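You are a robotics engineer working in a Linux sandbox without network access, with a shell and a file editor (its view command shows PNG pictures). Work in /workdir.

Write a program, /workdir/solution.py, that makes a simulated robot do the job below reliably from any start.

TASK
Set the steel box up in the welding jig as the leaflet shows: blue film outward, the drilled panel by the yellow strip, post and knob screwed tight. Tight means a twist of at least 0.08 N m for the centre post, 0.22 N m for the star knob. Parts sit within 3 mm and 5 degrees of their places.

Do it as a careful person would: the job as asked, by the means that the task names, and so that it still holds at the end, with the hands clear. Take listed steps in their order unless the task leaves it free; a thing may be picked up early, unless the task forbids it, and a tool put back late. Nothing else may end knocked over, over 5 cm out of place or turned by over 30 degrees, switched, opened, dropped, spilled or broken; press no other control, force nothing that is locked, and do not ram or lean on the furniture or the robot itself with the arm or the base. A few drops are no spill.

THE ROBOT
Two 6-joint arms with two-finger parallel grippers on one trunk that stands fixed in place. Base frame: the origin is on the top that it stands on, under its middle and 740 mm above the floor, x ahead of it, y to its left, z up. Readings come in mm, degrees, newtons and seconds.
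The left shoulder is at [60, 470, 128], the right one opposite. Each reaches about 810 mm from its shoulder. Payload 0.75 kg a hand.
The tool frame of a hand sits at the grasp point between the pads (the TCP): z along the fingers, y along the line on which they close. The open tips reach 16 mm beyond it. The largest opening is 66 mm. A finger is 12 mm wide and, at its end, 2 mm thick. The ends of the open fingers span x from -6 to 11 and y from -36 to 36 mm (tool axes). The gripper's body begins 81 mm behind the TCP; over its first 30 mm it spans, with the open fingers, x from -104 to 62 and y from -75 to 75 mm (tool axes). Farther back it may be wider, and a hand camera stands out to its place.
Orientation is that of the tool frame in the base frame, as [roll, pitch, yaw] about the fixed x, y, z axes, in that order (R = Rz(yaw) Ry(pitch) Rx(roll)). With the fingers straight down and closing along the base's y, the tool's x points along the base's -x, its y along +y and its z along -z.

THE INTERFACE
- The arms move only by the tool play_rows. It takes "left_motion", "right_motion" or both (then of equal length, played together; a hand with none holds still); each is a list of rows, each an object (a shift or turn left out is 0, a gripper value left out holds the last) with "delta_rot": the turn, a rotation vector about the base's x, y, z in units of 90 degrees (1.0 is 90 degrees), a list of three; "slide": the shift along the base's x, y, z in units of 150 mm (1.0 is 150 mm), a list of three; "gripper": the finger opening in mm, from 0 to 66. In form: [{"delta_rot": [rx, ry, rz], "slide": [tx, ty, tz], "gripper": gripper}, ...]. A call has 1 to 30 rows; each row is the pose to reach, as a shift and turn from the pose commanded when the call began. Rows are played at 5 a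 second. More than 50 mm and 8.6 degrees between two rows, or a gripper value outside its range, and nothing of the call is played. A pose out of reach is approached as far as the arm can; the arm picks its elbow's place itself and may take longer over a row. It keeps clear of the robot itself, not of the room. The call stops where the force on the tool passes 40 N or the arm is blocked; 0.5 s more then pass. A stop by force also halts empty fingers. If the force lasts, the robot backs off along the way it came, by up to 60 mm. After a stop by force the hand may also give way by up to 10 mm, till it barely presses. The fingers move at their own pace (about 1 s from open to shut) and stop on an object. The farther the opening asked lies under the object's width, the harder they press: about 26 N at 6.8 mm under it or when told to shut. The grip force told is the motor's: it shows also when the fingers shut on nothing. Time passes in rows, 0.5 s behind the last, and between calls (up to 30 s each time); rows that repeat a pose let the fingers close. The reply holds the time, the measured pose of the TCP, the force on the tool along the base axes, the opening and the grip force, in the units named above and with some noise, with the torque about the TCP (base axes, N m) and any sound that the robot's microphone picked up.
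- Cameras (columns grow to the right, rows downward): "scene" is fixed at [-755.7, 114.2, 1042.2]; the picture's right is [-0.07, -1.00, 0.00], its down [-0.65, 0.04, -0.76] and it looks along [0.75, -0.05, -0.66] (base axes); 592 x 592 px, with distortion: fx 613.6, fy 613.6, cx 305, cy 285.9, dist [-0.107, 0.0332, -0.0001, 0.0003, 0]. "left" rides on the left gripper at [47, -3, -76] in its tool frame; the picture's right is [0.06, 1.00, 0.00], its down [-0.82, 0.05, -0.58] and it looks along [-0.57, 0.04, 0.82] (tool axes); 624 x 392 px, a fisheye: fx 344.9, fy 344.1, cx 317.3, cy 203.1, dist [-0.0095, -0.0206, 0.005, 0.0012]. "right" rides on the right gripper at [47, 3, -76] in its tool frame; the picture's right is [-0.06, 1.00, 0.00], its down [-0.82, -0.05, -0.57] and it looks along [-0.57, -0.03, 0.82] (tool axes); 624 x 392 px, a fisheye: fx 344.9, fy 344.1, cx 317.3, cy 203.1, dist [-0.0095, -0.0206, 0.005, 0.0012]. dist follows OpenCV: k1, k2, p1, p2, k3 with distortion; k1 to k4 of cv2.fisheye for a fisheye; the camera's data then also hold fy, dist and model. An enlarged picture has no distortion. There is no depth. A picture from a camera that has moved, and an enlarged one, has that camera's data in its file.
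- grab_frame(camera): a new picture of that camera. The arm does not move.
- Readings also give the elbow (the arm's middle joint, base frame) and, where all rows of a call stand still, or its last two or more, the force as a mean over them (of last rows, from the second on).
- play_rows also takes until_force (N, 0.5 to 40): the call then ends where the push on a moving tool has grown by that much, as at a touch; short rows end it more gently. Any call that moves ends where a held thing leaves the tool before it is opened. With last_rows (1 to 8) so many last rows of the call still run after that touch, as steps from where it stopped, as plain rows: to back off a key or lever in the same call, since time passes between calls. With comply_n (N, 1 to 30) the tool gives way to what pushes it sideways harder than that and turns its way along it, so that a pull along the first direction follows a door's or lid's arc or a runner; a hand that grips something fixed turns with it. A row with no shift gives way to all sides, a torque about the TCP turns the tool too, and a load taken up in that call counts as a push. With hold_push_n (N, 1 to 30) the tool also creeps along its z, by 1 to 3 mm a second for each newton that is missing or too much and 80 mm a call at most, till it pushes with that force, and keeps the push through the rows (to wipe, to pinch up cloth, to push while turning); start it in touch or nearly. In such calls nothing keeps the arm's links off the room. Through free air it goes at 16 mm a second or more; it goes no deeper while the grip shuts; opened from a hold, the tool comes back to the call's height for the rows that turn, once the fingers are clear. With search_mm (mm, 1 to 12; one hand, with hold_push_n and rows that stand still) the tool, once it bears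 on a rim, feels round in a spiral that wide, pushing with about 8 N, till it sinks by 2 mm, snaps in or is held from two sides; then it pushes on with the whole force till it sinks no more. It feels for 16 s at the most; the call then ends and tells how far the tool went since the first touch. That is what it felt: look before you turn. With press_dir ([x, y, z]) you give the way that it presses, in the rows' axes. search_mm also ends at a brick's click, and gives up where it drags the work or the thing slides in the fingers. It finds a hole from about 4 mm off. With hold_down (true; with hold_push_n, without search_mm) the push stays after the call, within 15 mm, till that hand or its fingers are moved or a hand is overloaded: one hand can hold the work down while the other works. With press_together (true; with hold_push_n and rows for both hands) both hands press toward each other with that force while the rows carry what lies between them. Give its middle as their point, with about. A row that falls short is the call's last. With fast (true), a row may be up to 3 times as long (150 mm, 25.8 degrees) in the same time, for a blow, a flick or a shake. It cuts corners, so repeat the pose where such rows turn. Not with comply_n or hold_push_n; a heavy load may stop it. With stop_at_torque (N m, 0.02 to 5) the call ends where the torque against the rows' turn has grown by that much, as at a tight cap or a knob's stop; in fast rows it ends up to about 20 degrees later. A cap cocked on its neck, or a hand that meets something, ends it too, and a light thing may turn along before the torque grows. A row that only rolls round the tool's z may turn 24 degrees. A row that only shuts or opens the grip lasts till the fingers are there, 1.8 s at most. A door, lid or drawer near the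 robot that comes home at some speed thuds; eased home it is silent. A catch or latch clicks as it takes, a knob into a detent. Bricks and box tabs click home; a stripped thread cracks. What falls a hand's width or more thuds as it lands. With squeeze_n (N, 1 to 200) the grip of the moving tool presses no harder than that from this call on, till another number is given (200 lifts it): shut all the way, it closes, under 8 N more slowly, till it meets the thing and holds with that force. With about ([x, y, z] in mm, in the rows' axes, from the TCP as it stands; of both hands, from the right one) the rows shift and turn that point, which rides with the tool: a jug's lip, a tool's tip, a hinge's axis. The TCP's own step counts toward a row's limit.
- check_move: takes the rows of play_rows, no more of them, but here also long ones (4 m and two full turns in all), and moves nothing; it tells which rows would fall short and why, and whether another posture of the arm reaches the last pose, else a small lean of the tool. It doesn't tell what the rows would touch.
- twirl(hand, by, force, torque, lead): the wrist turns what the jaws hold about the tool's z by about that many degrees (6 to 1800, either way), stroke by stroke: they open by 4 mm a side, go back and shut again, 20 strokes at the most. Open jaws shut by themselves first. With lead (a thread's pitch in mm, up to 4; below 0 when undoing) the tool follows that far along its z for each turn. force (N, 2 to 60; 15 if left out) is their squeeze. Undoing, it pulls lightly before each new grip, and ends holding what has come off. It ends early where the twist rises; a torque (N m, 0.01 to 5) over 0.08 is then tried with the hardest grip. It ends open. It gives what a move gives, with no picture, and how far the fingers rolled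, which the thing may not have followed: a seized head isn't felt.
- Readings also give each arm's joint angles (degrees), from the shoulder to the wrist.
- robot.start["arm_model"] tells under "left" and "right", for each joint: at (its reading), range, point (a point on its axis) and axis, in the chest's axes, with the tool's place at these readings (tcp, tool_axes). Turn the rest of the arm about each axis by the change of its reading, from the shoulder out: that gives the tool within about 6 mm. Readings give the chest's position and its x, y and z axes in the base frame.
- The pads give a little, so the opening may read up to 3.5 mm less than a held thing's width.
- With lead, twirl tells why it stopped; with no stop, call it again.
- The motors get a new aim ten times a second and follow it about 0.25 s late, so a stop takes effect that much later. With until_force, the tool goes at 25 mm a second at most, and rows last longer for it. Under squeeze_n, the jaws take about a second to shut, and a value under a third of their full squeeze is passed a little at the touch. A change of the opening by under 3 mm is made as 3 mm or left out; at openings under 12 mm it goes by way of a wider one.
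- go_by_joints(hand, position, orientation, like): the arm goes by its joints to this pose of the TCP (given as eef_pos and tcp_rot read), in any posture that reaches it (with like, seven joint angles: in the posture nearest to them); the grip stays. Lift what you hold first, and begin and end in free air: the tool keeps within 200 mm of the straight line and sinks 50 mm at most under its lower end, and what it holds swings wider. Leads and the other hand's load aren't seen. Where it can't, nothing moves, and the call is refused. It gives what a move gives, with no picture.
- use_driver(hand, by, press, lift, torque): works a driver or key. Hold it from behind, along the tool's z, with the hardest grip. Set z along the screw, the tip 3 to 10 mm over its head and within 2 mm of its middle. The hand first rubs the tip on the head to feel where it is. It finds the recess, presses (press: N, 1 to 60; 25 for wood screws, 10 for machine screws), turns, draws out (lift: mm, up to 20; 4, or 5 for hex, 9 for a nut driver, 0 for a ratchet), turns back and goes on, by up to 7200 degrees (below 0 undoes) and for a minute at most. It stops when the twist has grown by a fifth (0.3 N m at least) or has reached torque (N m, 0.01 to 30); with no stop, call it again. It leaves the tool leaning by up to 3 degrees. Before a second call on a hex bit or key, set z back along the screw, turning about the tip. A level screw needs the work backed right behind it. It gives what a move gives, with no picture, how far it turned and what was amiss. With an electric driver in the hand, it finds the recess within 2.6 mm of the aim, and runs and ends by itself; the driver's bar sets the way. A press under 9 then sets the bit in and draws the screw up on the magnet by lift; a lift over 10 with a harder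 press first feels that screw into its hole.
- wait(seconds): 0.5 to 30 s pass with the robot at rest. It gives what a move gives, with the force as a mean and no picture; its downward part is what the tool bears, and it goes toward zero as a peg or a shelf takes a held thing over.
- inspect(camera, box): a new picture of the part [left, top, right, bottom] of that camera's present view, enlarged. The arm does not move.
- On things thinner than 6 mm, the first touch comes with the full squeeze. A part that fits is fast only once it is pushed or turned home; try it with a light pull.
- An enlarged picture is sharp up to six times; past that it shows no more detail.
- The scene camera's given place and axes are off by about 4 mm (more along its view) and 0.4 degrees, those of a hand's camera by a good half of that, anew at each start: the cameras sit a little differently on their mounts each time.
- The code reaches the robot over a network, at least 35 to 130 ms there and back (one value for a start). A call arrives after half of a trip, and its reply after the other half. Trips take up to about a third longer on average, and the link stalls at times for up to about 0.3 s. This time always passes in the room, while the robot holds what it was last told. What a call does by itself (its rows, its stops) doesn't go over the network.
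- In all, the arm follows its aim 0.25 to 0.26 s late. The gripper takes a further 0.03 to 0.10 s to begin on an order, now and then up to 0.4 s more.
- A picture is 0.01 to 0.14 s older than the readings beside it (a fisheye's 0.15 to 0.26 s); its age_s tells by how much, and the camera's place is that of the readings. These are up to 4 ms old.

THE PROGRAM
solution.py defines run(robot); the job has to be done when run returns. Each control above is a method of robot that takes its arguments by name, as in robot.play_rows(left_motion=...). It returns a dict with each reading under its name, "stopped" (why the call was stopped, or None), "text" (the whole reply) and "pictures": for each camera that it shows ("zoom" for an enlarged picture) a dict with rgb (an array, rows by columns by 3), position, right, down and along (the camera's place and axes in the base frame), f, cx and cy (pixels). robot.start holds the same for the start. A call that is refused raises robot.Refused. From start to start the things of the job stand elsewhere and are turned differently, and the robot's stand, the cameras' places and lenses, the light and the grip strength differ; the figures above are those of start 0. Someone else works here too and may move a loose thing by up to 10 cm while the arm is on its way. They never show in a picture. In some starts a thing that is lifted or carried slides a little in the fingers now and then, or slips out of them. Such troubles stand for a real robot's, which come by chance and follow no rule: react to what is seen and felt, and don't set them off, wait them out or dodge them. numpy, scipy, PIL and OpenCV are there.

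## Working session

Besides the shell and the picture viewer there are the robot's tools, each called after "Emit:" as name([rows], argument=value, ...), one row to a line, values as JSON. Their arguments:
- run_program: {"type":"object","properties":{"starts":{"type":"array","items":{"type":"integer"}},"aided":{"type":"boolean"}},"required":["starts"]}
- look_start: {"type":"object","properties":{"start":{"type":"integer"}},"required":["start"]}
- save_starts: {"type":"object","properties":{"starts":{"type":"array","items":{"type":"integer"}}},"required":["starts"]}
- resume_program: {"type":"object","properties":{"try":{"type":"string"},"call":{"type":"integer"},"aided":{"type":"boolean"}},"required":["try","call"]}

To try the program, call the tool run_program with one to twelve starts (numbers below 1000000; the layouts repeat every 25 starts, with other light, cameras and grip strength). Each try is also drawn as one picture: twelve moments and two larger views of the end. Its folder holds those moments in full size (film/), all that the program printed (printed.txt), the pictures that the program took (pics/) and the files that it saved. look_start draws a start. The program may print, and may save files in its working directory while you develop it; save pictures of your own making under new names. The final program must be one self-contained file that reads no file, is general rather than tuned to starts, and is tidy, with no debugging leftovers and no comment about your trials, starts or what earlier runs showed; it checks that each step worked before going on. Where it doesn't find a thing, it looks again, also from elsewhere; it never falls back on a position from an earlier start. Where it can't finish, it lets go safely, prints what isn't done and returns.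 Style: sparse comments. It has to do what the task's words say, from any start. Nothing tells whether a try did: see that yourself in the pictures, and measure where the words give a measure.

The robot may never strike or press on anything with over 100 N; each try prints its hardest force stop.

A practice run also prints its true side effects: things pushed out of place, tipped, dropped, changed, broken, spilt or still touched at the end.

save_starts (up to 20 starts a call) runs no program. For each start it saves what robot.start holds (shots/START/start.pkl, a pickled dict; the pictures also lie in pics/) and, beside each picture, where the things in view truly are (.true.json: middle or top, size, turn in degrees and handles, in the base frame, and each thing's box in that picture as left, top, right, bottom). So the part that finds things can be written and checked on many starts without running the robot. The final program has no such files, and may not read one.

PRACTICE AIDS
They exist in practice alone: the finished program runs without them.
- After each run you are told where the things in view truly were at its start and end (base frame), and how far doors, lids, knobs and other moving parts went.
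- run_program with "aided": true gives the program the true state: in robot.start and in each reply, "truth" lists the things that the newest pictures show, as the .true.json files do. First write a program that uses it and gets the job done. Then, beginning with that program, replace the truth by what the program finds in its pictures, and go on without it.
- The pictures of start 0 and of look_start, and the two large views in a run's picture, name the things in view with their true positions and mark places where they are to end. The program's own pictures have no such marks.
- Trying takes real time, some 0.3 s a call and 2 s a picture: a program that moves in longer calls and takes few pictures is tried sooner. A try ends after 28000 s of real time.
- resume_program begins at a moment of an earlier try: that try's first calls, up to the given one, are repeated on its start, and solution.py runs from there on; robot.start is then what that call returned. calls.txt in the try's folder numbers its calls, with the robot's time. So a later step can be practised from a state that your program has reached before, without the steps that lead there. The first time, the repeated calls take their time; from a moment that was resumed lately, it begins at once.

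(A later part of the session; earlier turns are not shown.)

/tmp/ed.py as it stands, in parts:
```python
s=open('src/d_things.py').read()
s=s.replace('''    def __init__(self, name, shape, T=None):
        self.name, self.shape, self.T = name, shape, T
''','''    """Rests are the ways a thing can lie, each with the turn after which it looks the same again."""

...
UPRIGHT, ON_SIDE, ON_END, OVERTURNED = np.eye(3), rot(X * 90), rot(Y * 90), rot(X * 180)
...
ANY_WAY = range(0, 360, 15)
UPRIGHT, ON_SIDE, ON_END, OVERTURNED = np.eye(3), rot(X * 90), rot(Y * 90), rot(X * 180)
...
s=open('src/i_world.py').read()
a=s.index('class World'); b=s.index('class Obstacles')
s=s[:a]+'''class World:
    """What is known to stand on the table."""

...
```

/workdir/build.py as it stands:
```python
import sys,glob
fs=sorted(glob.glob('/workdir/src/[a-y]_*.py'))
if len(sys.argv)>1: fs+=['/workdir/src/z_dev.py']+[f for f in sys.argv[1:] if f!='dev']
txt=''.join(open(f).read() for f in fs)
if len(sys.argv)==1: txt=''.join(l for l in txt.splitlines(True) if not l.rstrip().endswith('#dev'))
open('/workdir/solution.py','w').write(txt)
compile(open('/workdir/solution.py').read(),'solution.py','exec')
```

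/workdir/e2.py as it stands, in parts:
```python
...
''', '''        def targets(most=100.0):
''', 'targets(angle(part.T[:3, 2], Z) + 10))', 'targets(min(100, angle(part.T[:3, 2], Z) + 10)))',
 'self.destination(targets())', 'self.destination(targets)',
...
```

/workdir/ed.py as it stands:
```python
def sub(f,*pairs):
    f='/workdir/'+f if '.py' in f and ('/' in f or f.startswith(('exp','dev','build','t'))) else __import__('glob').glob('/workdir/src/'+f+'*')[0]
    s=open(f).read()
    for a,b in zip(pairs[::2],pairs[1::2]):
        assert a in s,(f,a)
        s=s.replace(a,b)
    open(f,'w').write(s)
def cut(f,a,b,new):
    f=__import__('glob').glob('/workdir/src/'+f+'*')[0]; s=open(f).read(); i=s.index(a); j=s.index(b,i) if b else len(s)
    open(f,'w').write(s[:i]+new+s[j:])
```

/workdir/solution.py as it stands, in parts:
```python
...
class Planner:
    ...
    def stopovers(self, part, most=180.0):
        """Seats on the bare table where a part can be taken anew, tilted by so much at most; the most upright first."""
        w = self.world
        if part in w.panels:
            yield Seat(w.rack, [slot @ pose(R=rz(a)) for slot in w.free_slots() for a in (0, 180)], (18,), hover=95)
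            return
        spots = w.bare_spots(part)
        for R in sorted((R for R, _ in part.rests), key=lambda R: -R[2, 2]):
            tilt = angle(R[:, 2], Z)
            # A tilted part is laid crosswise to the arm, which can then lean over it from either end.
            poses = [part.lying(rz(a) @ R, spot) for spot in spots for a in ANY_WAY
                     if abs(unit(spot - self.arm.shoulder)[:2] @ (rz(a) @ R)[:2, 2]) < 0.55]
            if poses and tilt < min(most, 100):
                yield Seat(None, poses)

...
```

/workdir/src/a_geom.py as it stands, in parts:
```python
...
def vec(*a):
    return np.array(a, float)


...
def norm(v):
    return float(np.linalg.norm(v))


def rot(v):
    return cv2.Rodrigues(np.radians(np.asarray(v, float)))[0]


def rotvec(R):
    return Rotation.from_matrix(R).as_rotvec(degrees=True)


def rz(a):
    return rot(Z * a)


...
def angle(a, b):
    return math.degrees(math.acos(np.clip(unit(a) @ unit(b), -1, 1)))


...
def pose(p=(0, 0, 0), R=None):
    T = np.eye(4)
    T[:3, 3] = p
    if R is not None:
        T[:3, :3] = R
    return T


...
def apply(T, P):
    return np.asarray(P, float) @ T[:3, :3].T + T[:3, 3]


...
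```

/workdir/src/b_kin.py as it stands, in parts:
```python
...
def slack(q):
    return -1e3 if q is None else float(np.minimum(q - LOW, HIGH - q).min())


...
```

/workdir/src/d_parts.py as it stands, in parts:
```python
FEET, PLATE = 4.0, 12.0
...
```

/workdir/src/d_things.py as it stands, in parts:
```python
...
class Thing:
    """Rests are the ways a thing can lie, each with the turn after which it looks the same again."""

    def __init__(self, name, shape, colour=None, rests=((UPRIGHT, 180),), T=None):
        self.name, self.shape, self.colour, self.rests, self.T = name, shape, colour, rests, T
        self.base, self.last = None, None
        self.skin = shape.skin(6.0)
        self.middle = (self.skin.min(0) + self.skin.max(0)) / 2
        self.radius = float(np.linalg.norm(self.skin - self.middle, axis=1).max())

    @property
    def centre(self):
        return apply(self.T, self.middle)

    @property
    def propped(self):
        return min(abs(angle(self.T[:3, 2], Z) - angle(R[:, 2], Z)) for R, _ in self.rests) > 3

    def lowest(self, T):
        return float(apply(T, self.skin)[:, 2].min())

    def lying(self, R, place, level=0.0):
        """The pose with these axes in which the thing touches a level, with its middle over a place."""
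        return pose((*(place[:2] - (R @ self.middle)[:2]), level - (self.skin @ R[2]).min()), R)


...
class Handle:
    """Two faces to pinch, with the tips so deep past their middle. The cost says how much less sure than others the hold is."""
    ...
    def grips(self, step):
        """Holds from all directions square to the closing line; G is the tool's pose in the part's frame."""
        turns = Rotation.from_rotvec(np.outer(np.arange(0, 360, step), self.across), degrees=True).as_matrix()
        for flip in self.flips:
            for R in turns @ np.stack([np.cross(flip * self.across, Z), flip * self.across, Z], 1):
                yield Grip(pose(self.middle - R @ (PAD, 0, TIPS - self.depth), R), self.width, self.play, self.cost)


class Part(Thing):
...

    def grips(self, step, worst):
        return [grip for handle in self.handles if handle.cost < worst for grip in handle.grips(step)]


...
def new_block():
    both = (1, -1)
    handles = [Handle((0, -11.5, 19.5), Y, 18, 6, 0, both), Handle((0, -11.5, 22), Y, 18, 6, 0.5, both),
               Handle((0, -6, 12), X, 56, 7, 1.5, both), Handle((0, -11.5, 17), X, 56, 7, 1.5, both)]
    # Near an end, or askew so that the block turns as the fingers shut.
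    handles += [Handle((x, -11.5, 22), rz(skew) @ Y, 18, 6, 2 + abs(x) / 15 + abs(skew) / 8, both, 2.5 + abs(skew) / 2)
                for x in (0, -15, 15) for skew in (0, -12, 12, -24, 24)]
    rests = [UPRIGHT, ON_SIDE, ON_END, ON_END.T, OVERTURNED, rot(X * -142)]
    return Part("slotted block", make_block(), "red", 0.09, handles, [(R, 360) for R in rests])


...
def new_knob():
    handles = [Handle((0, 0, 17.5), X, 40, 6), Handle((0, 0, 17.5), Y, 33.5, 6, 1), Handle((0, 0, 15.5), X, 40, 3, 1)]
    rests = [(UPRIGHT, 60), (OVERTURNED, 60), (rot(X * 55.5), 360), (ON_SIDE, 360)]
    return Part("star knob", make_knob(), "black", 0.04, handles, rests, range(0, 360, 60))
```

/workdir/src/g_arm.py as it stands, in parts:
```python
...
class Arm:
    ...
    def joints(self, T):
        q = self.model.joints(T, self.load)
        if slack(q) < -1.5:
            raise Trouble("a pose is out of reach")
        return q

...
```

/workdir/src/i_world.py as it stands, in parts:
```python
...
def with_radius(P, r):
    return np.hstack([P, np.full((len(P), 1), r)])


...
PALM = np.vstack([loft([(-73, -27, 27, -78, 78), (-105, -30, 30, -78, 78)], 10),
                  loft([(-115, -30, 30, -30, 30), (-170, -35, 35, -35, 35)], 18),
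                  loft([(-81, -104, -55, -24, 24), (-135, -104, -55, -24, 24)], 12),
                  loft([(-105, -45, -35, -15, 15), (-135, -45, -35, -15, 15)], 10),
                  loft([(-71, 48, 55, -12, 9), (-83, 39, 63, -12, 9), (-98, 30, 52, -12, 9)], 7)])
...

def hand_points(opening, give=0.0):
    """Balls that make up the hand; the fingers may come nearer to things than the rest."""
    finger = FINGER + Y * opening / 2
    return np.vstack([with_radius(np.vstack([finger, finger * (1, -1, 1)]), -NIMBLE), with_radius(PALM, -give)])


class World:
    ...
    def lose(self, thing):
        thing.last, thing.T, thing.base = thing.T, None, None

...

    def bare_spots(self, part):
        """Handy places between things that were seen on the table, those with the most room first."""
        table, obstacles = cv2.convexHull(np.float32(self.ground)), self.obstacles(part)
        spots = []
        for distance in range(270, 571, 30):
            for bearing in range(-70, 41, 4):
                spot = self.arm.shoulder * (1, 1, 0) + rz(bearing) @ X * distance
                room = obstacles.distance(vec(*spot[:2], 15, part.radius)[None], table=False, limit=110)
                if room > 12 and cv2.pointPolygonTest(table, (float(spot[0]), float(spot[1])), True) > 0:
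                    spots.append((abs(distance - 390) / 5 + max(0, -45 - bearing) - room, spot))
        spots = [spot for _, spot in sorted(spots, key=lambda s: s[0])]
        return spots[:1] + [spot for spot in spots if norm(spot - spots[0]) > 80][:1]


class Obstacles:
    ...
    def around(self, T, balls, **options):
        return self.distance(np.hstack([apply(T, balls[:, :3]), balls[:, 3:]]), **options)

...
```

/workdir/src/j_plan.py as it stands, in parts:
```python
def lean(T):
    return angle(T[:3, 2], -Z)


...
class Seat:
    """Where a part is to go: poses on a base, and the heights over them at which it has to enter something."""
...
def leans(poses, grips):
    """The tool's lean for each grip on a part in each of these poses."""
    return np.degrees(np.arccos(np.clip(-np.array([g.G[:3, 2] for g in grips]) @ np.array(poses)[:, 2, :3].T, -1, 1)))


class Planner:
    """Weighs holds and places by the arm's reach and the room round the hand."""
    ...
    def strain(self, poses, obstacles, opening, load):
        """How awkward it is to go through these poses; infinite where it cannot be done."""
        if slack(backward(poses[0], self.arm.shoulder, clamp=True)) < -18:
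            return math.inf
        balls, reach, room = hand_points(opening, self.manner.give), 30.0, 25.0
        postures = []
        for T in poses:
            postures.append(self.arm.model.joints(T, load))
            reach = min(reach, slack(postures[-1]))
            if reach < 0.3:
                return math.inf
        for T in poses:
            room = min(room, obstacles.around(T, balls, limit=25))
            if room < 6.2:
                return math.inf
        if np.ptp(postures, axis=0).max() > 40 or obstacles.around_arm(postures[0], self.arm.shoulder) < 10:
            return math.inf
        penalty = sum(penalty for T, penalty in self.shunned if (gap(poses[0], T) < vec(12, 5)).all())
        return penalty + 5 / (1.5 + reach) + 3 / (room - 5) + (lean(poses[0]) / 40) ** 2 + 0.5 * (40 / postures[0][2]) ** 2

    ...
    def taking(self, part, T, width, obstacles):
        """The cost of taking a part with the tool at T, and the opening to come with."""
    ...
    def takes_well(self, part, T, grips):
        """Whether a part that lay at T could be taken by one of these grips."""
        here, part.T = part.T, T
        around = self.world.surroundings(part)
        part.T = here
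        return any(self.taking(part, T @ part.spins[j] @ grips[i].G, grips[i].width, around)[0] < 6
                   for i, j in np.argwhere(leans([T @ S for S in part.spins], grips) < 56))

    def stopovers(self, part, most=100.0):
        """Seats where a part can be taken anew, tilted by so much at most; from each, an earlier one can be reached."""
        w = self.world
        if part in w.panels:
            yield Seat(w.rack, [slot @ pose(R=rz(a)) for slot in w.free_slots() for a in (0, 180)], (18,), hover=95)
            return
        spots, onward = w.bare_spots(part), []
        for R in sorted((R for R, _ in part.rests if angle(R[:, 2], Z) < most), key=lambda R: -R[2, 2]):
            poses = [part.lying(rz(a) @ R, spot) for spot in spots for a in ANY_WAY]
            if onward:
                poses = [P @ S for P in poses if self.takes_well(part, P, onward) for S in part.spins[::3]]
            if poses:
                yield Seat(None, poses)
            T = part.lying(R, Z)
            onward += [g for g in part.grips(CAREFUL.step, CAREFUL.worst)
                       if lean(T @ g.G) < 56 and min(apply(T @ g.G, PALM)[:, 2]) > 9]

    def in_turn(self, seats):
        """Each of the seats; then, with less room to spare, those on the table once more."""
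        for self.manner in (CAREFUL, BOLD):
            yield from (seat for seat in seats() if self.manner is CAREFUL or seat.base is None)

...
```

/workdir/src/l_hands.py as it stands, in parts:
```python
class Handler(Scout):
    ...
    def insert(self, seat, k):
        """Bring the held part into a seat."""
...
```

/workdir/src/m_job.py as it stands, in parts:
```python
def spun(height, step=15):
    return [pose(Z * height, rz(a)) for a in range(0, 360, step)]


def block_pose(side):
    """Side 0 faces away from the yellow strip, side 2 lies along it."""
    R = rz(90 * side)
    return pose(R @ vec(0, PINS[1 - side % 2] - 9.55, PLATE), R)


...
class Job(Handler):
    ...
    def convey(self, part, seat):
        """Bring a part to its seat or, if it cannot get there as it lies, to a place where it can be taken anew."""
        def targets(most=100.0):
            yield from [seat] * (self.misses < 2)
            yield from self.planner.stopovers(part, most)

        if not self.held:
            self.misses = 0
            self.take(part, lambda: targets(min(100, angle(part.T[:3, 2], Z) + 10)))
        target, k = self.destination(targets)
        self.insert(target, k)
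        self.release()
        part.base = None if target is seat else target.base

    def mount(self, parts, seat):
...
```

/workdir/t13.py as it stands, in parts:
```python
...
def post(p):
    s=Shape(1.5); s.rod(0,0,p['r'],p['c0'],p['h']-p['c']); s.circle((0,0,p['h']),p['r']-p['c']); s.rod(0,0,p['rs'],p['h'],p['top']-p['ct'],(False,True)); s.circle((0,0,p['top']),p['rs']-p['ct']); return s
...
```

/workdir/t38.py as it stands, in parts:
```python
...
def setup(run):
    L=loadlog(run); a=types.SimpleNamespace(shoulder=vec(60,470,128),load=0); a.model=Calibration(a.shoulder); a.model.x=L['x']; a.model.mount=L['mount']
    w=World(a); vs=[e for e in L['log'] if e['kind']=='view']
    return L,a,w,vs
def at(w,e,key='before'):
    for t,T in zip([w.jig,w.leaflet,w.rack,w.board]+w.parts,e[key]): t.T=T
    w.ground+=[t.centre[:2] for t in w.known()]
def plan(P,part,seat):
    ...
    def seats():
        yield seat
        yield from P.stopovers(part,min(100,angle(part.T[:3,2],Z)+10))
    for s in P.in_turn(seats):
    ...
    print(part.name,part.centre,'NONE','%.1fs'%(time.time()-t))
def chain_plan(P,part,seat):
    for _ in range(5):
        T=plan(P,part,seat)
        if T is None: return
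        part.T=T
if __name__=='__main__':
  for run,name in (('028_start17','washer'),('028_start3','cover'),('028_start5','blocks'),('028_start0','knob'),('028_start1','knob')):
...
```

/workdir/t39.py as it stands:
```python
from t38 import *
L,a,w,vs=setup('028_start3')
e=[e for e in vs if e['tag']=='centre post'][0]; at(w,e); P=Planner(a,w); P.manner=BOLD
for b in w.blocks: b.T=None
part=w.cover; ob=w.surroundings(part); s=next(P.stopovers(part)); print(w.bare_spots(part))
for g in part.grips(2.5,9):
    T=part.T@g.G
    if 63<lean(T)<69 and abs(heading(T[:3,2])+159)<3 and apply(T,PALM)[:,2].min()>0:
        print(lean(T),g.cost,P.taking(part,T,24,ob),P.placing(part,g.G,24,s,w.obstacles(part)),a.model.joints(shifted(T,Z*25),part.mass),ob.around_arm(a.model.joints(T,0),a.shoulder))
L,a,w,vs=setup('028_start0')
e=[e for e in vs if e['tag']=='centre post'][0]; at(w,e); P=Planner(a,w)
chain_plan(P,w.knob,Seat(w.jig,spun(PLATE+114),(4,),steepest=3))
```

```bash
cd /workdir && python3 - <<'EOF'
from ed import *
cut('i_world','    def bare_spots(','\n\nclass Obstacles','''    def bare_spots(self, part):
        """A few handy places with much room, between things that were seen on the table."""
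        table, obstacles = cv2.convexHull(np.float32(self.ground)), self.obstacles(part)
        options, spots = [], []
        for distance, bearing in itertools.product(range(270, 601, 30), range(-82, 41, 4)):
            spot = self.arm.shoulder * (1, 1, 0) + rz(bearing) @ X * distance
            room = obstacles.distance(vec(*spot[:2], 15, 0.7 * part.radius)[None], table=False, limit=110)
            if room > 12 and cv2.pointPolygonTest(table, (float(spot[0]), float(spot[1])), True) > 0:
                options.append((abs(distance - 390) / 5 + max(0, -45 - bearing) - room, spot))
        for _, spot in sorted(options, key=lambda o: o[0]):
            spots += [spot] * all(norm(spot - other) > 80 for other in spots)
        return spots[:3]
''')
cut('j_plan','''        spots, onward = w.bare_spots(part), []''','    def in_turn','''        spots, obstacles, grips = w.bare_spots(part), w.obstacles(part), part.grips(CAREFUL.step, CAREFUL.worst)
        onward = sorted((g for g in grips if lean(g.G) < 31), key=lambda g: lean(g.G))
        for R in sorted((R for R, _ in part.rests if angle(R[:, 2], Z) < most), key=lambda R: -R[2, 2]):
            poses = [part.lying(rz(a) @ R, spot) for spot in spots for a in ANY_WAY]
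            poses = [P @ S for P in poses for S in (part.spins[:1] if R is UPRIGHT else part.spins[::3])
                     if obstacles.around(P, with_radius(part.skin, 0), table=False) > 12 and self.takes_well(part, P, onward)]
            if poses:
                yield Seat(None, poses)
            T = part.lying(R, Z)
            onward += [g for g in grips if lean(T @ g.G) < 56 and min(apply(T @ g.G, PALM)[:, 2]) > 9]

''')
EOF
python3 t39.py
```

```text
[array([178.51, -87.54,   0.  ]), array([567.21, 416.69,   0.  ]), array([159.8 ,   0.49,   0.  ])]
65.55555072423762 0 (inf, 66.0) (np.float64(4.746608367956025), 30) [-75.41  75.5   28.22 -66.84  78.06  99.72] 40.0
63.05559098131063 0 (inf, 66.0) (np.float64(3.3197551336186497), 30) [-75.8   74.9   27.82 -64.21  77.69  98.14] 40.0
65.55555072423762 0.5 (np.float64(7.692037999986614), 40) (np.float64(3.686502267939973), 30) [-75.41  75.21  28.21 -66.78  78.18  99.45] 40.0
63.05559098131063 0.5 (inf, 66.0) (np.float64(3.1758142073129996), 30) [-75.8   74.63  27.79 -64.15  77.82  97.85] 40.0
68.05551203396784 2 (inf, 66.0) (np.float64(4.738055711389227), 30) [-75.05  75.68  28.51 -69.35  78.71 100.78] 40.0
65.55555072423762 2 (np.float64(6.859871455547825), 40) (np.float64(3.501091874472535), 30) [-75.41  75.02  28.2  -66.75  78.26  99.26] 40.0
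63.05559098131063 2 (inf, 66.0) (np.float64(3.1400798475045444), 30) [-75.8   74.45  27.75 -64.11  77.92  97.66] 40.0
star knob [524.18 200.5   11.44] cost 6.1 gripcost 1.0 w40 o56 lean 29  stop tilt 90 lean 60 [ -25.46   38.82   86.86  -25.18   27.52 -135.02] palm 36.4 76.5s
star knob [501.67 215.    17.55] cost 1.9 gripcost 0.0 w40 o56 lean 7  stop tilt 55 lean 27 [ -32.3    53.04   53.53    4.69   77.62 -136.13] palm 91.0 64.5s
star knob [467.52 368.39  14.66] cost 2.6 gripcost 0.0 w40 o56 lean 10  stop tilt 0 lean 45 [ -9.    37.09  82.43  -9.92  65.62 -47.42] palm 88.0 3.2s
star knob [467.52 368.39  11.85] cost 1.1 gripcost 0.0 w40 o56 lean 0  direct [-14.44  32.48  89.34  -0.67  56.8   93.04] palm 98.5 0.1s
```

```bash
cd /workdir && python3 - <<'EOF'
from ed import *
cut('j_plan','''        onward = sorted((g for g''','    def in_turn','''        T = part.lying(UPRIGHT, Z)
        righting = sorted((g for g in grips if lean(g.G) < 56 and min(apply(T @ g.G, PALM)[:, 2]) > 9), key=lambda g: lean(g.G))
        for R in sorted((R for R, _ in part.rests if angle(R[:, 2], Z) < most), key=lambda R: -R[2, 2]):
            onward = [g for g in righting if R is not UPRIGHT or lean(g.G) < 31]
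            poses = [part.lying(rz(a) @ R, spot) for spot in spots for a in ANY_WAY]
            poses = [P for P in poses if obstacles.around(P, with_radius(part.skin, 0), table=False) > 12
                     and self.takes_well(part, P, onward)]
            if poses:
                yield Seat(None, [P @ S for P in poses for S in (part.spins[:1] if R is UPRIGHT else part.spins[::3])])

''')
sub('j_plan','tilted by so much at most; from each, an earlier one can be reached.','tilted by so much at most; the most upright first.',
'''        balls, reach, room = hand_points(opening, self.manner.give), 30.0, 25.0
        postures = []
        for T in poses:
            postures.append(self.arm.model.joints(T, load))
            reach = min(reach, slack(postures[-1]))
            if reach < 0.3:
                return math.inf
        for T in poses:
            room = min(room, obstacles.around(T, balls, limit=25))
            if room < 6.2:
                return math.inf
''','''        balls, reach, room, postures = hand_points(opening, self.manner.give), 30.0, 25.0, []
        for T in poses:
            room = min(room, obstacles.around(T, balls, limit=25))
            if room < 6.2:
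                return math.inf
            postures.append(self.arm.model.joints(T, load))
            reach = min(reach, slack(postures[-1]))
            if reach < 0.3:
                return math.inf
''')
sub('i_world','def hand_points(','@functools.lru_cache(64)\ndef hand_points(')
EOF
python3 t38.py; python3 - <<'EOF'
import sys; sys.path.insert(0,'/workdir')
from t38 import *
L,a,w,vs=setup('028_start0')
e=[e for e in vs if e['tag']=='centre post'][0]; at(w,e); P=Planner(a,w)
b=w.blocks[0]; seat=Seat(w.jig,[block_pose(s) for s in range(4)],(16,))
for R in (ON_SIDE,ON_END,OVERTURNED,rot(X*-142)):
  for yaw in (0,100):
    print('rest',rotvec(R),yaw)
    b.T=b.lying(rz(yaw)@R,vec(230,100,0)); chain_plan(P,b,seat)
print('post'); w.post.T=w.post.lying(ON_END,vec(400,620,0)); chain_plan(P,w.post,Seat(w.jig,spun(PLATE+4),(7,)))
EOF
```

```text
028_start17
washer [774.9  225.37   5.69] cost 14.5 gripcost 3.0 w30 o46 lean 60 bold stop tilt 0 lean 60 [-11.19  80.65  20.51 -53.43  36.17  68.2 ] palm 5.3 23.3s
washer [329.84 479.42   4.35] cost 2.2 gripcost 0.3 w30 o46 lean 0  direct [  1.63  10.3  124.46   0.76  44.81 138.18] palm 89.3 2.3s
028_start3
cover [  32.86 -165.8    13.16] cost 11.9 gripcost 0.5 w24 o40 lean 65 bold stop tilt 0 lean 65 [-75.41  77.77  28.08 -67.4   77.3  101.66] palm 3.4 70.4s
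cover [ 225.38 -106.76   14.95] cost 3.1 gripcost 0.5 w24 o40 lean 15  direct [ -70.99   58.31   44.15   -8.95   64.5  -143.93] palm 81.9 3.1s
028_start5
slotted block [310.33  43.74   8.84] cost 1.9 gripcost 0.0 w18 o34 lean 8  direct [-55.27  42.81  72.04 -14.39  64.34 -78.64] palm 87.6 0.2s
slotted block [-13.82 142.79  11.93] cost 10.7 gripcost 4.5 w18 o34 lean 54 bold stop tilt 0 lean 55 [ -73.21   16.68  140.3  -107.27   46.65  156.06] palm 23.3 4.6s
slotted block [255.23  31.5   14.  ] cost 2.0 gripcost 0.0 w18 o34 lean 0  direct [ -65.08   43.85   68.32   -4.64   67.05 -106.35] palm 100.5 0.2s
slotted block [202.89 413.78  12.75] cost 1.7 gripcost 0.0 w18 o34 lean 0  direct [-20.44 -10.55 142.33  -5.11  48.48  70.99] palm 99.1 0.1s
slotted block [123.46  99.81  16.23] cost 2.8 gripcost 0.5 w18 o34 lean 19  direct [-69.52  26.36  99.4  -28.07  55.55 -58.73] palm 75.6 0.3s
028_start0
star knob [524.18 200.5   11.44] cost 6.9 gripcost 1.0 w40 o56 lean 47 bold stop tilt 90 lean 42 [-22.91  37.35  98.87 -91.64  17.73 111.84] palm 25.8 43.7s
star knob [501.67 215.    17.55] cost 4.6 gripcost 0.0 w40 o56 lean 37  stop tilt 0 lean 52 [-16.5   63.15  42.98 -33.02  92.06 -55.35] palm 25.1 3.1s
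star knob [501.67 215.    11.85] cost 1.2 gripcost 0.0 w40 o56 lean 0  direct [ -29.77   47.95   62.56   -0.52   68.12 -132.37] palm 98.5 0.1s
028_start1
star knob [529.46 363.9   14.94] cost 2.8 gripcost 0.0 w40 o56 lean 47  stop tilt 0 lean 7 [ -30.45   37.37   97.04   68.35   46.61 -117.96] palm 33.1 0.9s
star knob [380.2  549.83  11.85] cost 1.0 gripcost 0.0 w40 o56 lean 0  direct [  14.52   18.48  110.9     0.35   48.89 -135.73] palm 98.5 0.1s
rest [90.  0.  0.] 0
slotted block [230.  100.   20.5] cost 7.3 gripcost 1.5 w56 o66 lean 37  stop tilt 0 lean 52 [-71.25  55.62  58.75  11.27 100.22  19.71] palm 21.3 2.7s
slotted block [213.91  47.14  14.  ] cost 2.4 gripcost 0.0 w18 o34 lean 0  direct [-71.68  37.83  80.29  -0.2   60.72   5.58] palm 100.5 0.2s
rest [90.  0.  0.] 100
slotted block [230.  100.   20.5] cost 3.3 gripcost 1.5 w56 o66 lean 0  stop tilt 90 lean 0 [-65.34  31.24  92.56  -0.22  54.99 -73.1 ] palm 94.5 4.1s
slotted block [467.52 368.39  20.5 ] cost 6.8 gripcost 1.5 w56 o66 lean 37  stop tilt 0 lean 52 [-29.44  45.07  78.36  32.17  77.75  50.12] palm 21.3 2.7s
slotted block [213.91  47.14  14.  ] cost 2.4 gripcost 0.0 w18 o34 lean 0  direct [-71.68  37.83  80.29  -0.2   60.72   5.58] palm 100.5 0.2s
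rest [ 0. 90.  0.] 0
slotted block [230. 100.  28.] cost 4.8 gripcost 0.5 w18 o34 lean 45  direct [-49.64  50.73  67.83 -33.06  92.39 140.14] palm 47.9 0.2s
rest [ 0. 90.  0.] 100
slotted block [230. 100.  28.] cost 4.8 gripcost 0.5 w18 o34 lean 52  direct [ -52.79   18.73  131.22 -130.28   26.79  153.19] palm 35.4 0.2s
rest [180.   0.   0.] 0
slotted block [230. 100.  14.] NONE 20.5s
rest [180.   0.   0.] 100
slotted block [230. 100.  14.] NONE 21.6s
rest [-142.   -0.   -0.] 0
slotted block [230.   100.     9.49] NONE 21.0s
rest [-142.   -0.   -0.] 100
slotted block [230.   100.     9.49] NONE 21.0s
post
centre post [400.   620.     7.59] cost 3.0 gripcost 1.0 w16 o32 lean 0  stop tilt 90 lean 0 [ 24.08  25.24 102.82  -1.06  50.68  26.81] palm 91.1 11.1s
centre post [467.52 368.39   7.59] cost 6.2 gripcost 1.0 w16 o32 lean 37  direct [ -26.3    48.78   71.51   26.75   85.5  -137.07] palm 41.7 0.4s
```

```bash
cd /workdir && python3 - <<'EOF'
from ed import *
cut('j_plan','''        T = part.lying(UPRIGHT, Z)
        righting''','''            poses = [part.lying(rz(a) @ R, spot)''','''
        def serving(R, steepest):
            T = part.lying(R, Z)
            return [g for g in grips if lean(T @ g.G) < steepest and min(apply(T @ g.G, PALM)[:, 2]) > 9]

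        for R in sorted((R for R, _ in part.rests if angle(R[:, 2], Z) < most), key=lambda R: -R[2, 2]):
            onward = serving(ON_SIDE if R[2, 2] < -0.2 else UPRIGHT, 31 if R is UPRIGHT else 56)
''')
sub('j_plan','most=100.0','most=181.0','''        return any(self.taking(part, T @ part.spins[j] @ grips[i].G, grips[i].width, around)[0] < 6
                   for i, j in np.argwhere(leans([T @ S for S in part.spins], grips) < 56))
''','''        tilts = leans([T @ S for S in part.spins], grips)
        return any(self.taking(part, T @ part.spins[j] @ grips[i].G, grips[i].width, around)[0] < 6
                   for i, j in sorted(np.argwhere(tilts < 56), key=lambda ij: tilts[tuple(ij)]))
''')
sub('m_job','most=100.0','most=181.0','targets(min(100, angle(part.T[:3, 2], Z) + 10)))','targets(angle(part.T[:3, 2], Z) + 10))')
sub('t38.py','min(100,angle(part.T[:3,2],Z)+10)','angle(part.T[:3,2],Z)+10')
EOF
python3 - <<'EOF'
import sys; sys.path.insert(0,'/workdir')
from t38 import *
L,a,w,vs=setup('028_start0')
e=[e for e in vs if e['tag']=='centre post'][0]; at(w,e); P=Planner(a,w)
b=w.blocks[0]; seat=Seat(w.jig,[block_pose(s) for s in range(4)],(16,))
for R in (OVERTURNED,rot(X*-142)):
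  for yaw in (0,100):
    print('rest',rotvec(R),yaw)
    b.T=b.lying(rz(yaw)@R,vec(230,100,0)); chain_plan(P,b,seat)
EOF
python3 build.py dev
```

```text
rest [180.   0.   0.] 0
slotted block [230. 100.  14.] cost 4.8 gripcost 1.5 w56 o66 lean 0  stop tilt 179 lean 0 [-65.34  30.5   93.42  -0.22  54.88  26.89] palm 96.0 8.4s
slotted block [467.52 368.39  14.  ] cost 2.9 gripcost 1.5 w56 o66 lean 0  stop tilt 179 lean 0 [ -12.83   32.57   89.76   -0.68   56.29 -100.34] palm 96.0 8.5s
slotted block [467.52 368.39  14.  ] cost 2.9 gripcost 1.5 w56 o66 lean 0  stop tilt 179 lean 0 [ -12.83   32.57   89.76   -0.68   56.29 -100.34] palm 96.0 8.4s
slotted block [467.52 368.39  14.  ] cost 2.9 gripcost 1.5 w56 o66 lean 0  stop tilt 179 lean 0 [ -12.83   32.57   89.76   -0.68   56.29 -100.34] palm 96.0 8.4s
slotted block [467.52 368.39  14.  ] cost 2.9 gripcost 1.5 w56 o66 lean 0  stop tilt 179 lean 0 [ -12.83   32.57   89.76   -0.68   56.29 -100.34] palm 96.0 8.5s
rest [180.   0.   0.] 100
slotted block [230. 100.  14.] cost 3.2 gripcost 1.5 w56 o66 lean 7  stop tilt 179 lean 7 [-62.23  32.32  90.92  -8.54  58.11 -65.59] palm 91.4 8.7s
slotted block [467.52 368.39  14.  ] cost 2.9 gripcost 1.5 w56 o66 lean 0  stop tilt 179 lean 0 [ -12.83   32.57   89.76   -0.68   56.29 -100.34] palm 96.0 8.2s
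slotted block [467.52 368.39  14.  ] cost 2.9 gripcost 1.5 w56 o66 lean 0  stop tilt 179 lean 0 [ -12.83   32.57   89.76   -0.68   56.29 -100.34] palm 96.0 8.2s
slotted block [467.52 368.39  14.  ] cost 2.9 gripcost 1.5 w56 o66 lean 0  stop tilt 179 lean 0 [ -12.83   32.57   89.76   -0.68   56.29 -100.34] palm 96.0 8.2s
slotted block [467.52 368.39  14.  ] cost 2.9 gripcost 1.5 w56 o66 lean 0  stop tilt 179 lean 0 [ -12.83   32.57   89.76   -0.68   56.29 -100.34] palm 96.0 8.1s
rest [-142.   -0.   -0.] 0
slotted block [230.   100.     9.49] NONE 18.3s
rest [-142.   -0.   -0.] 100
slotted block [230.   100.     9.49] NONE 18.0s
```

```bash
cd /workdir && python3 - <<'EOF'
from ed import *
sub('j_plan','''    def stopovers(self, part, most=181.0):
        """Seats where a part can be taken anew, tilted by so much at most; the most upright first."""''','''    def stopovers(self, part, count=None):
        """Seats where a part can be taken anew, in the first so many of its rests."""''',
'for R in sorted((R for R, _ in part.rests if angle(R[:, 2], Z) < most), key=lambda R: -R[2, 2]):','for R, _ in part.rests[:count]:')
sub('d_things','''    """Rests are the ways a thing can lie, each with the turn after which it looks the same again."""''',
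'''    """Rests are the ways a thing can lie, the handiest first, each with the turn after which it looks the same again."""''',
'''        self.base, self.last = None, None
''','''        self.base, self.last, self.relaid = None, None, False
''',
'''    def grips(self, step, worst):''','''    @property
    def rest(self):
        """The number of the rest that is most like its pose."""
        return int(np.argmin([min(angle((self.T @ S)[2, :3], R[2]) for S in self.spins) for R, _ in self.rests]))

    def grips(self, step, worst):''',
'[(UPRIGHT, 60), (OVERTURNED, 60), (rot(X * 55.5), 360), (ON_SIDE, 360)]','[(UPRIGHT, 60), (rot(X * 55.5), 360), (ON_SIDE, 360), (OVERTURNED, 60)]',
'''Handle((0, -6, 12), X, 56, 7, 1.5, both), Handle((0, -11.5, 17), X, 56, 7, 1.5, both)]''','''Handle((0, -6, 12), X, 56, 7, 1.5, both), Handle((0, -11.5, 17), X, 56, 7, 1.5, both),
               Handle((0, -8, 6), X, 56, 4, 1.9, both), Handle((0, 0, 5), Y, 41, 3, 1.9, both)]''')
sub('i_world','thing.last, thing.T, thing.base = thing.T, None, None','thing.last, thing.T, thing.base, thing.relaid = thing.T, None, None, False')
sub('m_job','''        def targets(most=181.0):
            yield from [seat] * (self.misses < 2)
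            yield from self.planner.stopovers(part, most)
''','''        def targets(count=None):
            yield from [seat] * (self.misses < 2)
            yield from self.planner.stopovers(part, count)
''','targets(angle(part.T[:3, 2], Z) + 10))','targets(part.rest + (not part.relaid)))',
'''        part.base = None if target is seat else target.base
''','''        part.base, part.relaid = None if target is seat else target.base, target is not seat
''')
sub('t38.py','angle(part.T[:3,2],Z)+10','part.rest+(not part.relaid)','        part.T=T\n','        part.T=T; part.relaid=True\n','def chain_plan(P,part,seat):\n','def chain_plan(P,part,seat):\n    part.relaid=False\n')
EOF
python3 - <<'EOF'
import sys; sys.path.insert(0,'/workdir')
from t38 import *
L,a,w,vs=setup('028_start0')
e=[e for e in vs if e['tag']=='centre post'][0]; at(w,e); P=Planner(a,w)
b=w.blocks[0]; seat=Seat(w.jig,[block_pose(s) for s in range(4)],(16,))
for R in (OVERTURNED,rot(X*-142)):
  for yaw in (0,100):
    print('rest',rotvec(R),yaw)
    b.T=b.lying(rz(yaw)@R,vec(230,100,0)); chain_plan(P,b,seat)
EOF
python3 build.py dev
```

```text
rest [180.   0.   0.] 0
slotted block [230. 100.  14.] cost 3.3 gripcost 1.9 w41 o57 lean 0  stop tilt 179 lean 0 [-65.12  30.13  91.52  -0.22  57.15 -62.86] palm 107.0 11.4s
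slotted block [467.52 368.39  14.  ] NONE 29.4s
rest [180.   0.   0.] 100
slotted block [230. 100.  14.] cost 3.2 gripcost 1.5 w56 o66 lean 7  stop tilt 179 lean 7 [-62.23  32.32  90.92  -8.54  58.11 -65.59] palm 91.4 13.2s
slotted block [467.52 368.39  14.  ] NONE 29.3s
rest [-142.   -0.   -0.] 0
slotted block [230.   100.     9.49] cost 4.6 gripcost 1.9 w56 o66 lean 23  stop tilt 179 lean 15 [ -69.3    43.72   72.67    7.73   84.11 -159.16] palm 76.5 12.9s
slotted block [467.52 368.39  14.  ] NONE 30.1s
rest [-142.   -0.   -0.] 100
slotted block [230.   100.     9.49] cost 3.9 gripcost 1.5 w56 o66 lean 30  stop tilt 179 lean 7 [-52.76  39.44  84.69 -28.47  71.79 131.94] palm 56.9 13.8s
slotted block [467.52 368.39  14.  ] NONE 30.7s
```

```bash
cd /workdir && python3 - <<'EOF'
from ed import *
sub('j_plan','''            poses = [P for P in poses if obstacles.around(P, with_radius(part.skin, 0), table=False) > 12
                     and self.takes_well(part, P, onward)]
''','''            poses = [P for P in poses if obstacles.around(P, with_radius(part.skin, 0), table=False) > 12]
            if self.manner is CAREFUL or R is UPRIGHT:
                poses = [P for P in poses if self.takes_well(part, P, onward)]
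''')
EOF
python3 - <<'EOF'
import sys; sys.path.insert(0,'/workdir')
from t38 import *
L,a,w,vs=setup('028_start0')
e=[e for e in vs if e['tag']=='centre post'][0]; at(w,e); P=Planner(a,w)
b=w.blocks[0]; seat=Seat(w.jig,[block_pose(s) for s in range(4)],(16,))
b.T=b.lying(OVERTURNED,vec(230,100,0)); chain_plan(P,b,seat)
EOF
python3 build.py dev
```

```text
slotted block [230. 100.  14.] cost 3.3 gripcost 1.9 w41 o57 lean 0  stop tilt 179 lean 0 [-65.12  30.13  91.52  -0.22  57.15 -62.86] palm 107.0 14.0s
slotted block [467.52 368.39  14.  ] cost 5.9 gripcost 1.5 w56 o66 lean 40 bold stop tilt 90 lean 50 [-24.51  54.5   61.41  21.61  96.37  34.23] palm 16.7 16.4s
slotted block [213.91  47.14  20.5 ] NONE 7.2s
```

Emit:
run_program(starts=[0,3,5,17,14,11], aided=true)

```text
start 0: the program ran to its end; ended at 1313 s after 820 calls; force stops 0; side effects: none; picture: runs/029_start0/film.png
truly, at the start (base frame, mm): slotted block middle [422.0, 146.0, 14.0], turned -1.0 degrees; drilled side panel middle [454.0, 492.0, 45.0], turned -62.0 degrees; slotted block middle [344.0, 56.0, 14.0], turned -148.0 degrees; short side panel middle [413.0, 470.0, 45.0], turned -62.0 degrees; slotted block middle [92.0, 115.0, 14.0], turned 55.0 degrees; long side panel middle [495.0, 513.0, 45.0], turned -62.0 degrees; slotted block middle [214.0, 63.0, 14.0], turned -154.0 degrees; short side panel middle [373.0, 449.0, 45.0], turned -62.0 degrees; purge ring middle [659.0, 492.0, 7.0], turned 42.0 degrees; top cover middle [153.0, -81.0, 15.0], turned -31.0 degrees; thrust washer middle [778.0, 344.0, 5.0], turned 162.0 degrees; centre post middle [584.0, 421.0, 70.0], turned -106.0 degrees; star knob middle [528.0, 199.0, 12.0], turned 160.0 degrees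; panel rack middle [434.0, 481.0, 14.0], turned -152.0 degrees; peg board middle [563.0, 349.0, 12.0], turned -106.0 degrees; leaflet middle [601.0, 101.0, 133.0], turned -137.0 degrees
truly, at the end (base frame, mm): drilled side panel middle [278.0, 287.0, 56.0], turned -135.0 degrees; slotted block middle [270.0, 295.0, 30.0], turned -135.0 degrees; short side panel middle [261.0, 197.0, 56.0], turned -45.0 degrees; slotted block middle [253.0, 189.0, 30.0], turned -45.0 degrees; slotted block middle [377.0, 313.0, 30.0], turned 135.0 degrees; short side panel middle [369.0, 305.0, 56.0], turned 135.0 degrees; top cover middle [316.0, 250.0, 98.0], turned 45.0 degrees; thrust washer middle [315.0, 250.0, 118.0], turned 104.0 degrees; centre post middle [315.0, 251.0, 74.0], turned 128.0 degrees; star knob middle [144.0, 87.0, 12.0], turned 0.0 degrees; leaflet middle [601.0, 101.0, 133.0], turned -137.0 degrees
232 v23 TIGHT centre post 0.16
Not finished: the star knob cannot be brought to its place
real 1122 s, sim 1313 s

start 3: the program ran to its end; ended at 1206 s after 791 calls; force stops 0; side effects: none; picture: runs/029_start3/film.png
truly, at the start (base frame, mm): slotted block middle [98.0, 278.0, 14.0], turned -42.0 degrees; drilled side panel middle [451.0, 522.0, 45.0], turned -13.0 degrees; slotted block middle [109.0, -14.0, 14.0], turned 42.0 degrees; short side panel middle [441.0, 477.0, 45.0], turned -13.0 degrees; slotted block middle [330.0, 13.0, 14.0], turned 176.0 degrees; long side panel middle [462.0, 566.0, 45.0], turned -13.0 degrees; slotted block middle [45.0, 168.0, 14.0], turned -44.0 degrees; short side panel middle [431.0, 432.0, 45.0], turned -13.0 degrees; purge ring middle [619.0, 539.0, 7.0], turned 156.0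 degrees; top cover middle [38.0, -165.0, 15.0], turned 126.0 degrees; thrust washer middle [453.0, 154.0, 5.0], turned 62.0 degrees; centre post middle [647.0, 306.0, 70.0], turned -137.0 degrees; star knob middle [489.0, 210.0, 16.0], turned 136.0 degrees; panel rack middle [446.0, 499.0, 14.0], turned -103.0 degrees; peg board middle [592.0, 255.0, 12.0], turned -137.0 degrees
truly, at the end (base frame, mm): slotted block middle [342.0, 277.0, 30.0], turned 136.0 degrees; drilled side panel middle [243.0, 252.0, 56.0], turned -135.0 degrees; slotted block middle [218.0, 154.0, 30.0], turned -45.0 degrees; short side panel middle [333.0, 270.0, 56.0], turned 135.0 degrees; slotted block middle [235.0, 260.0, 30.0], turned -135.0 degrees; slotted block middle [324.0, 171.0, 30.0], turned 46.0 degrees; short side panel middle [226.0, 162.0, 56.0], turned -45.0 degrees; top cover middle [278.0, 216.0, 98.0], turned 45.0 degrees; thrust washer middle [279.0, 216.0, 118.0], turned -134.0 degrees; centre post middle [279.0, 216.0, 75.0], turned 87.0 degrees; star knob middle [279.0, 216.0, 135.0], turned -43.0 degrees; leaflet middle [551.0, 4.0, 133.0], turned -135.0 degrees; peg board middle [592.0, 255.0, 12.0], turned -137.0 degrees; panel rack middle [446.0, 499.0, 14.0], turned -103.0 degrees
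236 v23 TIGHT centre post 0.24
1202 v106 TIGHT star knob 0.41
1202 v106 DONE
real 832 s, sim 1206 s

start 5: the program ran to its end; ended at 1785 s after 1050 calls; force stops 0; side effects: none; picture: runs/029_start5/film.png
truly, at the start (base frame, mm): slotted block middle [203.0, 406.0, 14.0], turned -89.0 degrees; drilled side panel middle [428.0, 522.0, 45.0], turned -60.0 degrees; slotted block middle [-19.0, 141.0, 14.0], turned -122.0 degrees; short side panel middle [388.0, 499.0, 45.0], turned -60.0 degrees; slotted block middle [116.0, 93.0, 14.0], turned -173.0 degrees; long side panel middle [467.0, 545.0, 45.0], turned -60.0 degrees; slotted block middle [301.0, 34.0, 14.0], turned 32.0 degrees; short side panel middle [348.0, 476.0, 45.0], turned -60.0 degrees; purge ring middle [506.0, 348.0, 19.0], turned -161.0 degrees; top cover middle [220.0, -129.0, 15.0], turned 164.0 degrees; thrust washer middle [675.0, 471.0, 5.0], turned -16.0 degrees; centre post middle [617.0, 426.0, 70.0], turned -146.0 degrees; star knob middle [672.0, 286.0, 12.0], turned 169.0 degrees; panel rack middle [408.0, 510.0, 14.0], turned -150.0 degrees; peg board middle [555.0, 384.0, 12.0], turned -146.0 degrees
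truly, at the end (base frame, mm): slotted block middle [359.0, 207.0, 30.0], turned 46.0 degrees; drilled side panel middle [279.0, 287.0, 56.0], turned -135.0 degrees; slotted block middle [271.0, 296.0, 30.0], turned -135.0 degrees; slotted block middle [377.0, 313.0, 30.0], turned 135.0 degrees; slotted block middle [253.0, 189.0, 30.0], turned -44.0 degrees; short side panel middle [369.0, 305.0, 56.0], turned 135.0 degrees; top cover middle [316.0, 250.0, 98.0], turned 45.0 degrees; thrust washer middle [315.0, 250.0, 118.0], turned -107.0 degrees; centre post middle [315.0, 251.0, 75.0], turned 80.0 degrees; star knob middle [315.0, 251.0, 135.0], turned 86.0 degrees; leaflet middle [541.0, 22.0, 133.0], turned -136.0 degrees; panel rack middle [407.0, 510.0, 14.0], turned -150.0 degrees; peg board middle [555.0, 384.0, 12.0], turned -146.0 degrees
253 v23 TIGHT centre post 0.26
740 v90 TROUBLE the cover does not go home
781 v95 TROUBLE the cover does not go home
883 v102 TROUBLE the cover does not go home
939 v109 TROUBLE the washer cannot be taken where it lies
1126 v130 TROUBLE the star knob is not where it was seen
1215 v138 TROUBLE the star knob is not where it was seen
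1294 v146 TROUBLE the star knob is not where it was seen
1384 v154 TROUBLE the fingers met something on their way to the star knob
1782 v167 TIGHT star knob 0.35
1782 v167 DONE
real 1449 s, sim 1785 s

start 17: the program ran to its end; ended at 1163 s after 611 calls; force stops 0; side effects: none; picture: runs/029_start17/film.png
truly, at the start (base frame, mm): slotted block middle [95.0, 178.0, 14.0], turned -44.0 degrees; drilled side panel middle [477.0, 472.0, 45.0], turned -31.0 degrees; slotted block middle [251.0, 17.0, 14.0], turned -115.0 degrees; short side panel middle [453.0, 433.0, 45.0], turned -31.0 degrees; slotted block middle [202.0, 78.0, 14.0], turned -41.0 degrees; long side panel middle [500.0, 512.0, 45.0], turned -31.0 degrees; slotted block middle [115.0, 14.0, 14.0], turned -58.0 degrees; short side panel middle [429.0, 393.0, 45.0], turned -31.0 degrees; purge ring middle [663.0, 273.0, 7.0], turned -152.0 degrees; top cover middle [278.0, -169.0, 15.0], turned -25.0 degrees; thrust washer middle [780.0, 228.0, 5.0], turned 59.0 degrees; centre post middle [656.0, 429.0, 70.0], turned -127.0 degrees; star knob middle [516.0, 247.0, 12.0], turned 86.0 degrees; panel rack middle [465.0, 453.0, 14.0], turned -121.0 degrees
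truly, at the end (base frame, mm): slotted block middle [253.0, 189.0, 30.0], turned -45.0 degrees; drilled side panel middle [278.0, 287.0, 56.0], turned -135.0 degrees; slotted block middle [270.0, 296.0, 30.0], turned -135.0 degrees; short side panel middle [261.0, 197.0, 56.0], turned -44.0 degrees; long side panel middle [351.0, 215.0, 56.0], turned 46.0 degrees; slotted block middle [377.0, 312.0, 30.0], turned 135.0 degrees; short side panel middle [368.0, 304.0, 56.0], turned 135.0 degrees; top cover middle [313.0, 251.0, 98.0], turned 45.0 degrees; thrust washer middle [780.0, 228.0, 5.0], turned 59.0 degrees; centre post middle [315.0, 251.0, 74.0], turned 98.0 degrees; star knob middle [516.0, 247.0, 12.0], turned 86.0 degrees; peg board middle [610.0, 370.0, 12.0], turned -127.0 degrees; panel rack middle [465.0, 452.0, 14.0], turned -121.0 degrees; leaflet middle [517.0, 50.0, 133.0], turned -135.0 degrees
239 v23 TIGHT centre post 0.24
737 v94 TROUBLE the washer cannot be taken where it lies
782 v97 TROUBLE the washer cannot be taken where it lies
826 v100 TROUBLE the washer cannot be taken where it lies
869 v103 TROUBLE the washer cannot be taken where it lies
913 v106 TROUBLE the washer cannot be taken where it lies
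956 v109 TROUBLE the washer cannot be taken where it lies
1000 v112 TROUBLE the washer cannot be taken where it lies
1043 v115 TROUBLE the washer cannot be taken where it lies
1086 v118 TROUBLE the washer cannot be taken where it lies
1130 v121 TROUBLE the washer cannot be taken where it lies
Not finished: the washer cannot be brought to its place
real 3164 s, sim 1163 s

start 14: the program ran to its end; ended at 1047 s after 619 calls; force stops 0; side effects: none; picture: runs/029_start14/film.png
truly, at the start (base frame, mm): slotted block middle [92.0, 177.0, 14.0], turned 32.0 degrees; drilled side panel middle [556.0, 481.0, 45.0], turned -48.0 degrees; slotted block middle [224.0, 49.0, 14.0], turned -84.0 degrees; short side panel middle [522.0, 451.0, 45.0], turned -48.0 degrees; slotted block middle [382.0, 70.0, 14.0], turned 18.0 degrees; long side panel middle [590.0, 512.0, 45.0], turned -48.0 degrees; slotted block middle [104.0, 86.0, 14.0], turned 16.0 degrees; short side panel middle [488.0, 420.0, 45.0], turned -48.0 degrees; purge ring middle [518.0, 297.0, 7.0], turned 7.0 degrees; top cover middle [238.0, -186.0, 15.0], turned -31.0 degrees; thrust washer middle [391.0, 501.0, 5.0], turned -149.0 degrees; centre post middle [721.0, 456.0, 70.0], turned -107.0 degrees; star knob middle [756.0, 289.0, 12.0], turned 72.0 degrees; panel rack middle [539.0, 466.0, 14.0], turned -138.0 degrees
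truly, at the end (base frame, mm): slotted block middle [252.0, 189.0, 30.0], turned -45.0 degrees; drilled side panel middle [278.0, 287.0, 56.0], turned -134.0 degrees; slotted block middle [270.0, 296.0, 30.0], turned -135.0 degrees; short side panel middle [368.0, 304.0, 56.0], turned 135.0 degrees; slotted block middle [359.0, 207.0, 30.0], turned 45.0 degrees; long side panel middle [351.0, 214.0, 56.0], turned 45.0 degrees; short side panel middle [260.0, 197.0, 56.0], turned -45.0 degrees; top cover middle [314.0, 252.0, 98.0], turned 45.0 degrees; thrust washer middle [314.0, 251.0, 118.0], turned 136.0 degrees; centre post middle [315.0, 251.0, 74.0], turned 104.0 degrees; star knob middle [746.0, 294.0, 12.0], turned 73.0 degrees; peg board middle [699.0, 384.0, 12.0], turned -107.0 degrees; panel rack middle [539.0, 466.0, 14.0], turned -138.0 degrees; leaflet middle [564.0, 25.0, 133.0], turned -134.0 degrees
261 v23 TIGHT centre post 0.18
619 v73 TROUBLE the short panel does not go home
849 v103 TROUBLE the star knob cannot be set down as it is held
866 v104 TROUBLE the star knob cannot be set down as it is held
884 v105 TROUBLE the star knob cannot be set down as it is held
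901 v106 TROUBLE the star knob cannot be set down as it is held
918 v107 TROUBLE the star knob cannot be set down as it is held
935 v108 TROUBLE the star knob cannot be set down as it is held
953 v109 TROUBLE the star knob cannot be set down as it is held
971 v110 TROUBLE the star knob cannot be set down as it is held
989 v111 TROUBLE the star knob cannot be set down as it is held
1006 v112 TROUBLE the star knob cannot be set down as it is held
Not finished: the star knob cannot be brought to its place
real 919 s, sim 1047 s

start 11: the program ran to its end; ended at 1245 s after 823 calls; force stops 0; side effects: none; picture: runs/029_start11/film.png
truly, at the start (base frame, mm): slotted block middle [404.0, 124.0, 14.0], turned 86.0 degrees; drilled side panel middle [526.0, 539.0, 45.0], turned -38.0 degrees; slotted block middle [80.0, 206.0, 14.0], turned -29.0 degrees; short side panel middle [498.0, 503.0, 45.0], turned -38.0 degrees; slotted block middle [159.0, 70.0, 14.0], turned -97.0 degrees; long side panel middle [555.0, 576.0, 45.0], turned -38.0 degrees; slotted block middle [289.0, -1.0, 14.0], turned -117.0 degrees; short side panel middle [469.0, 467.0, 45.0], turned -38.0 degrees; purge ring middle [755.0, 519.0, 7.0], turned 163.0 degrees; top cover middle [201.0, -185.0, 15.0], turned 136.0 degrees; thrust washer middle [761.0, 294.0, 5.0], turned 109.0 degrees; centre post middle [678.0, 468.0, 70.0], turned -133.0 degrees; star knob middle [481.0, 302.0, 12.0], turned 90.0 degrees; leaflet middle [540.0, 9.0, 133.0], turned -137.0 degrees; panel rack middle [512.0, 521.0, 14.0], turned -128.0 degrees; peg board middle [627.0, 413.0, 12.0], turned -133.0 degrees
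truly, at the end (base frame, mm): slotted block middle [359.0, 207.0, 30.0], turned 46.0 degrees; drilled side panel middle [279.0, 287.0, 56.0], turned -135.0 degrees; slotted block middle [377.0, 313.0, 30.0], turned 135.0 degrees; short side panel middle [369.0, 304.0, 56.0], turned 135.0 degrees; slotted block middle [271.0, 295.0, 30.0], turned -135.0 degrees; slotted block middle [253.0, 189.0, 30.0], turned -45.0 degrees; short side panel middle [261.0, 197.0, 56.0], turned -45.0 degrees; top cover middle [315.0, 249.0, 98.0], turned -136.0 degrees; thrust washer middle [314.0, 250.0, 118.0], turned 60.0 degrees; centre post middle [315.0, 251.0, 75.0], turned -41.0 degrees; star knob middle [315.0, 251.0, 135.0], turned 153.0 degrees; leaflet middle [540.0, 9.0, 133.0], turned -137.0 degrees; panel rack middle [512.0, 521.0, 14.0], turned -128.0 degrees; peg board middle [627.0, 413.0, 12.0], turned -133.0 degrees
122 v21 TROUBLE not in place centre post
164 v25 TROUBLE the centre post does not show in the fingers
177 v28 TROUBLE the centre post does not show in the fingers
378 v36 TIGHT centre post 0.15
1241 v114 TIGHT star knob 0.34
1241 v114 DONE
real 755 s, sim 1245 s
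```

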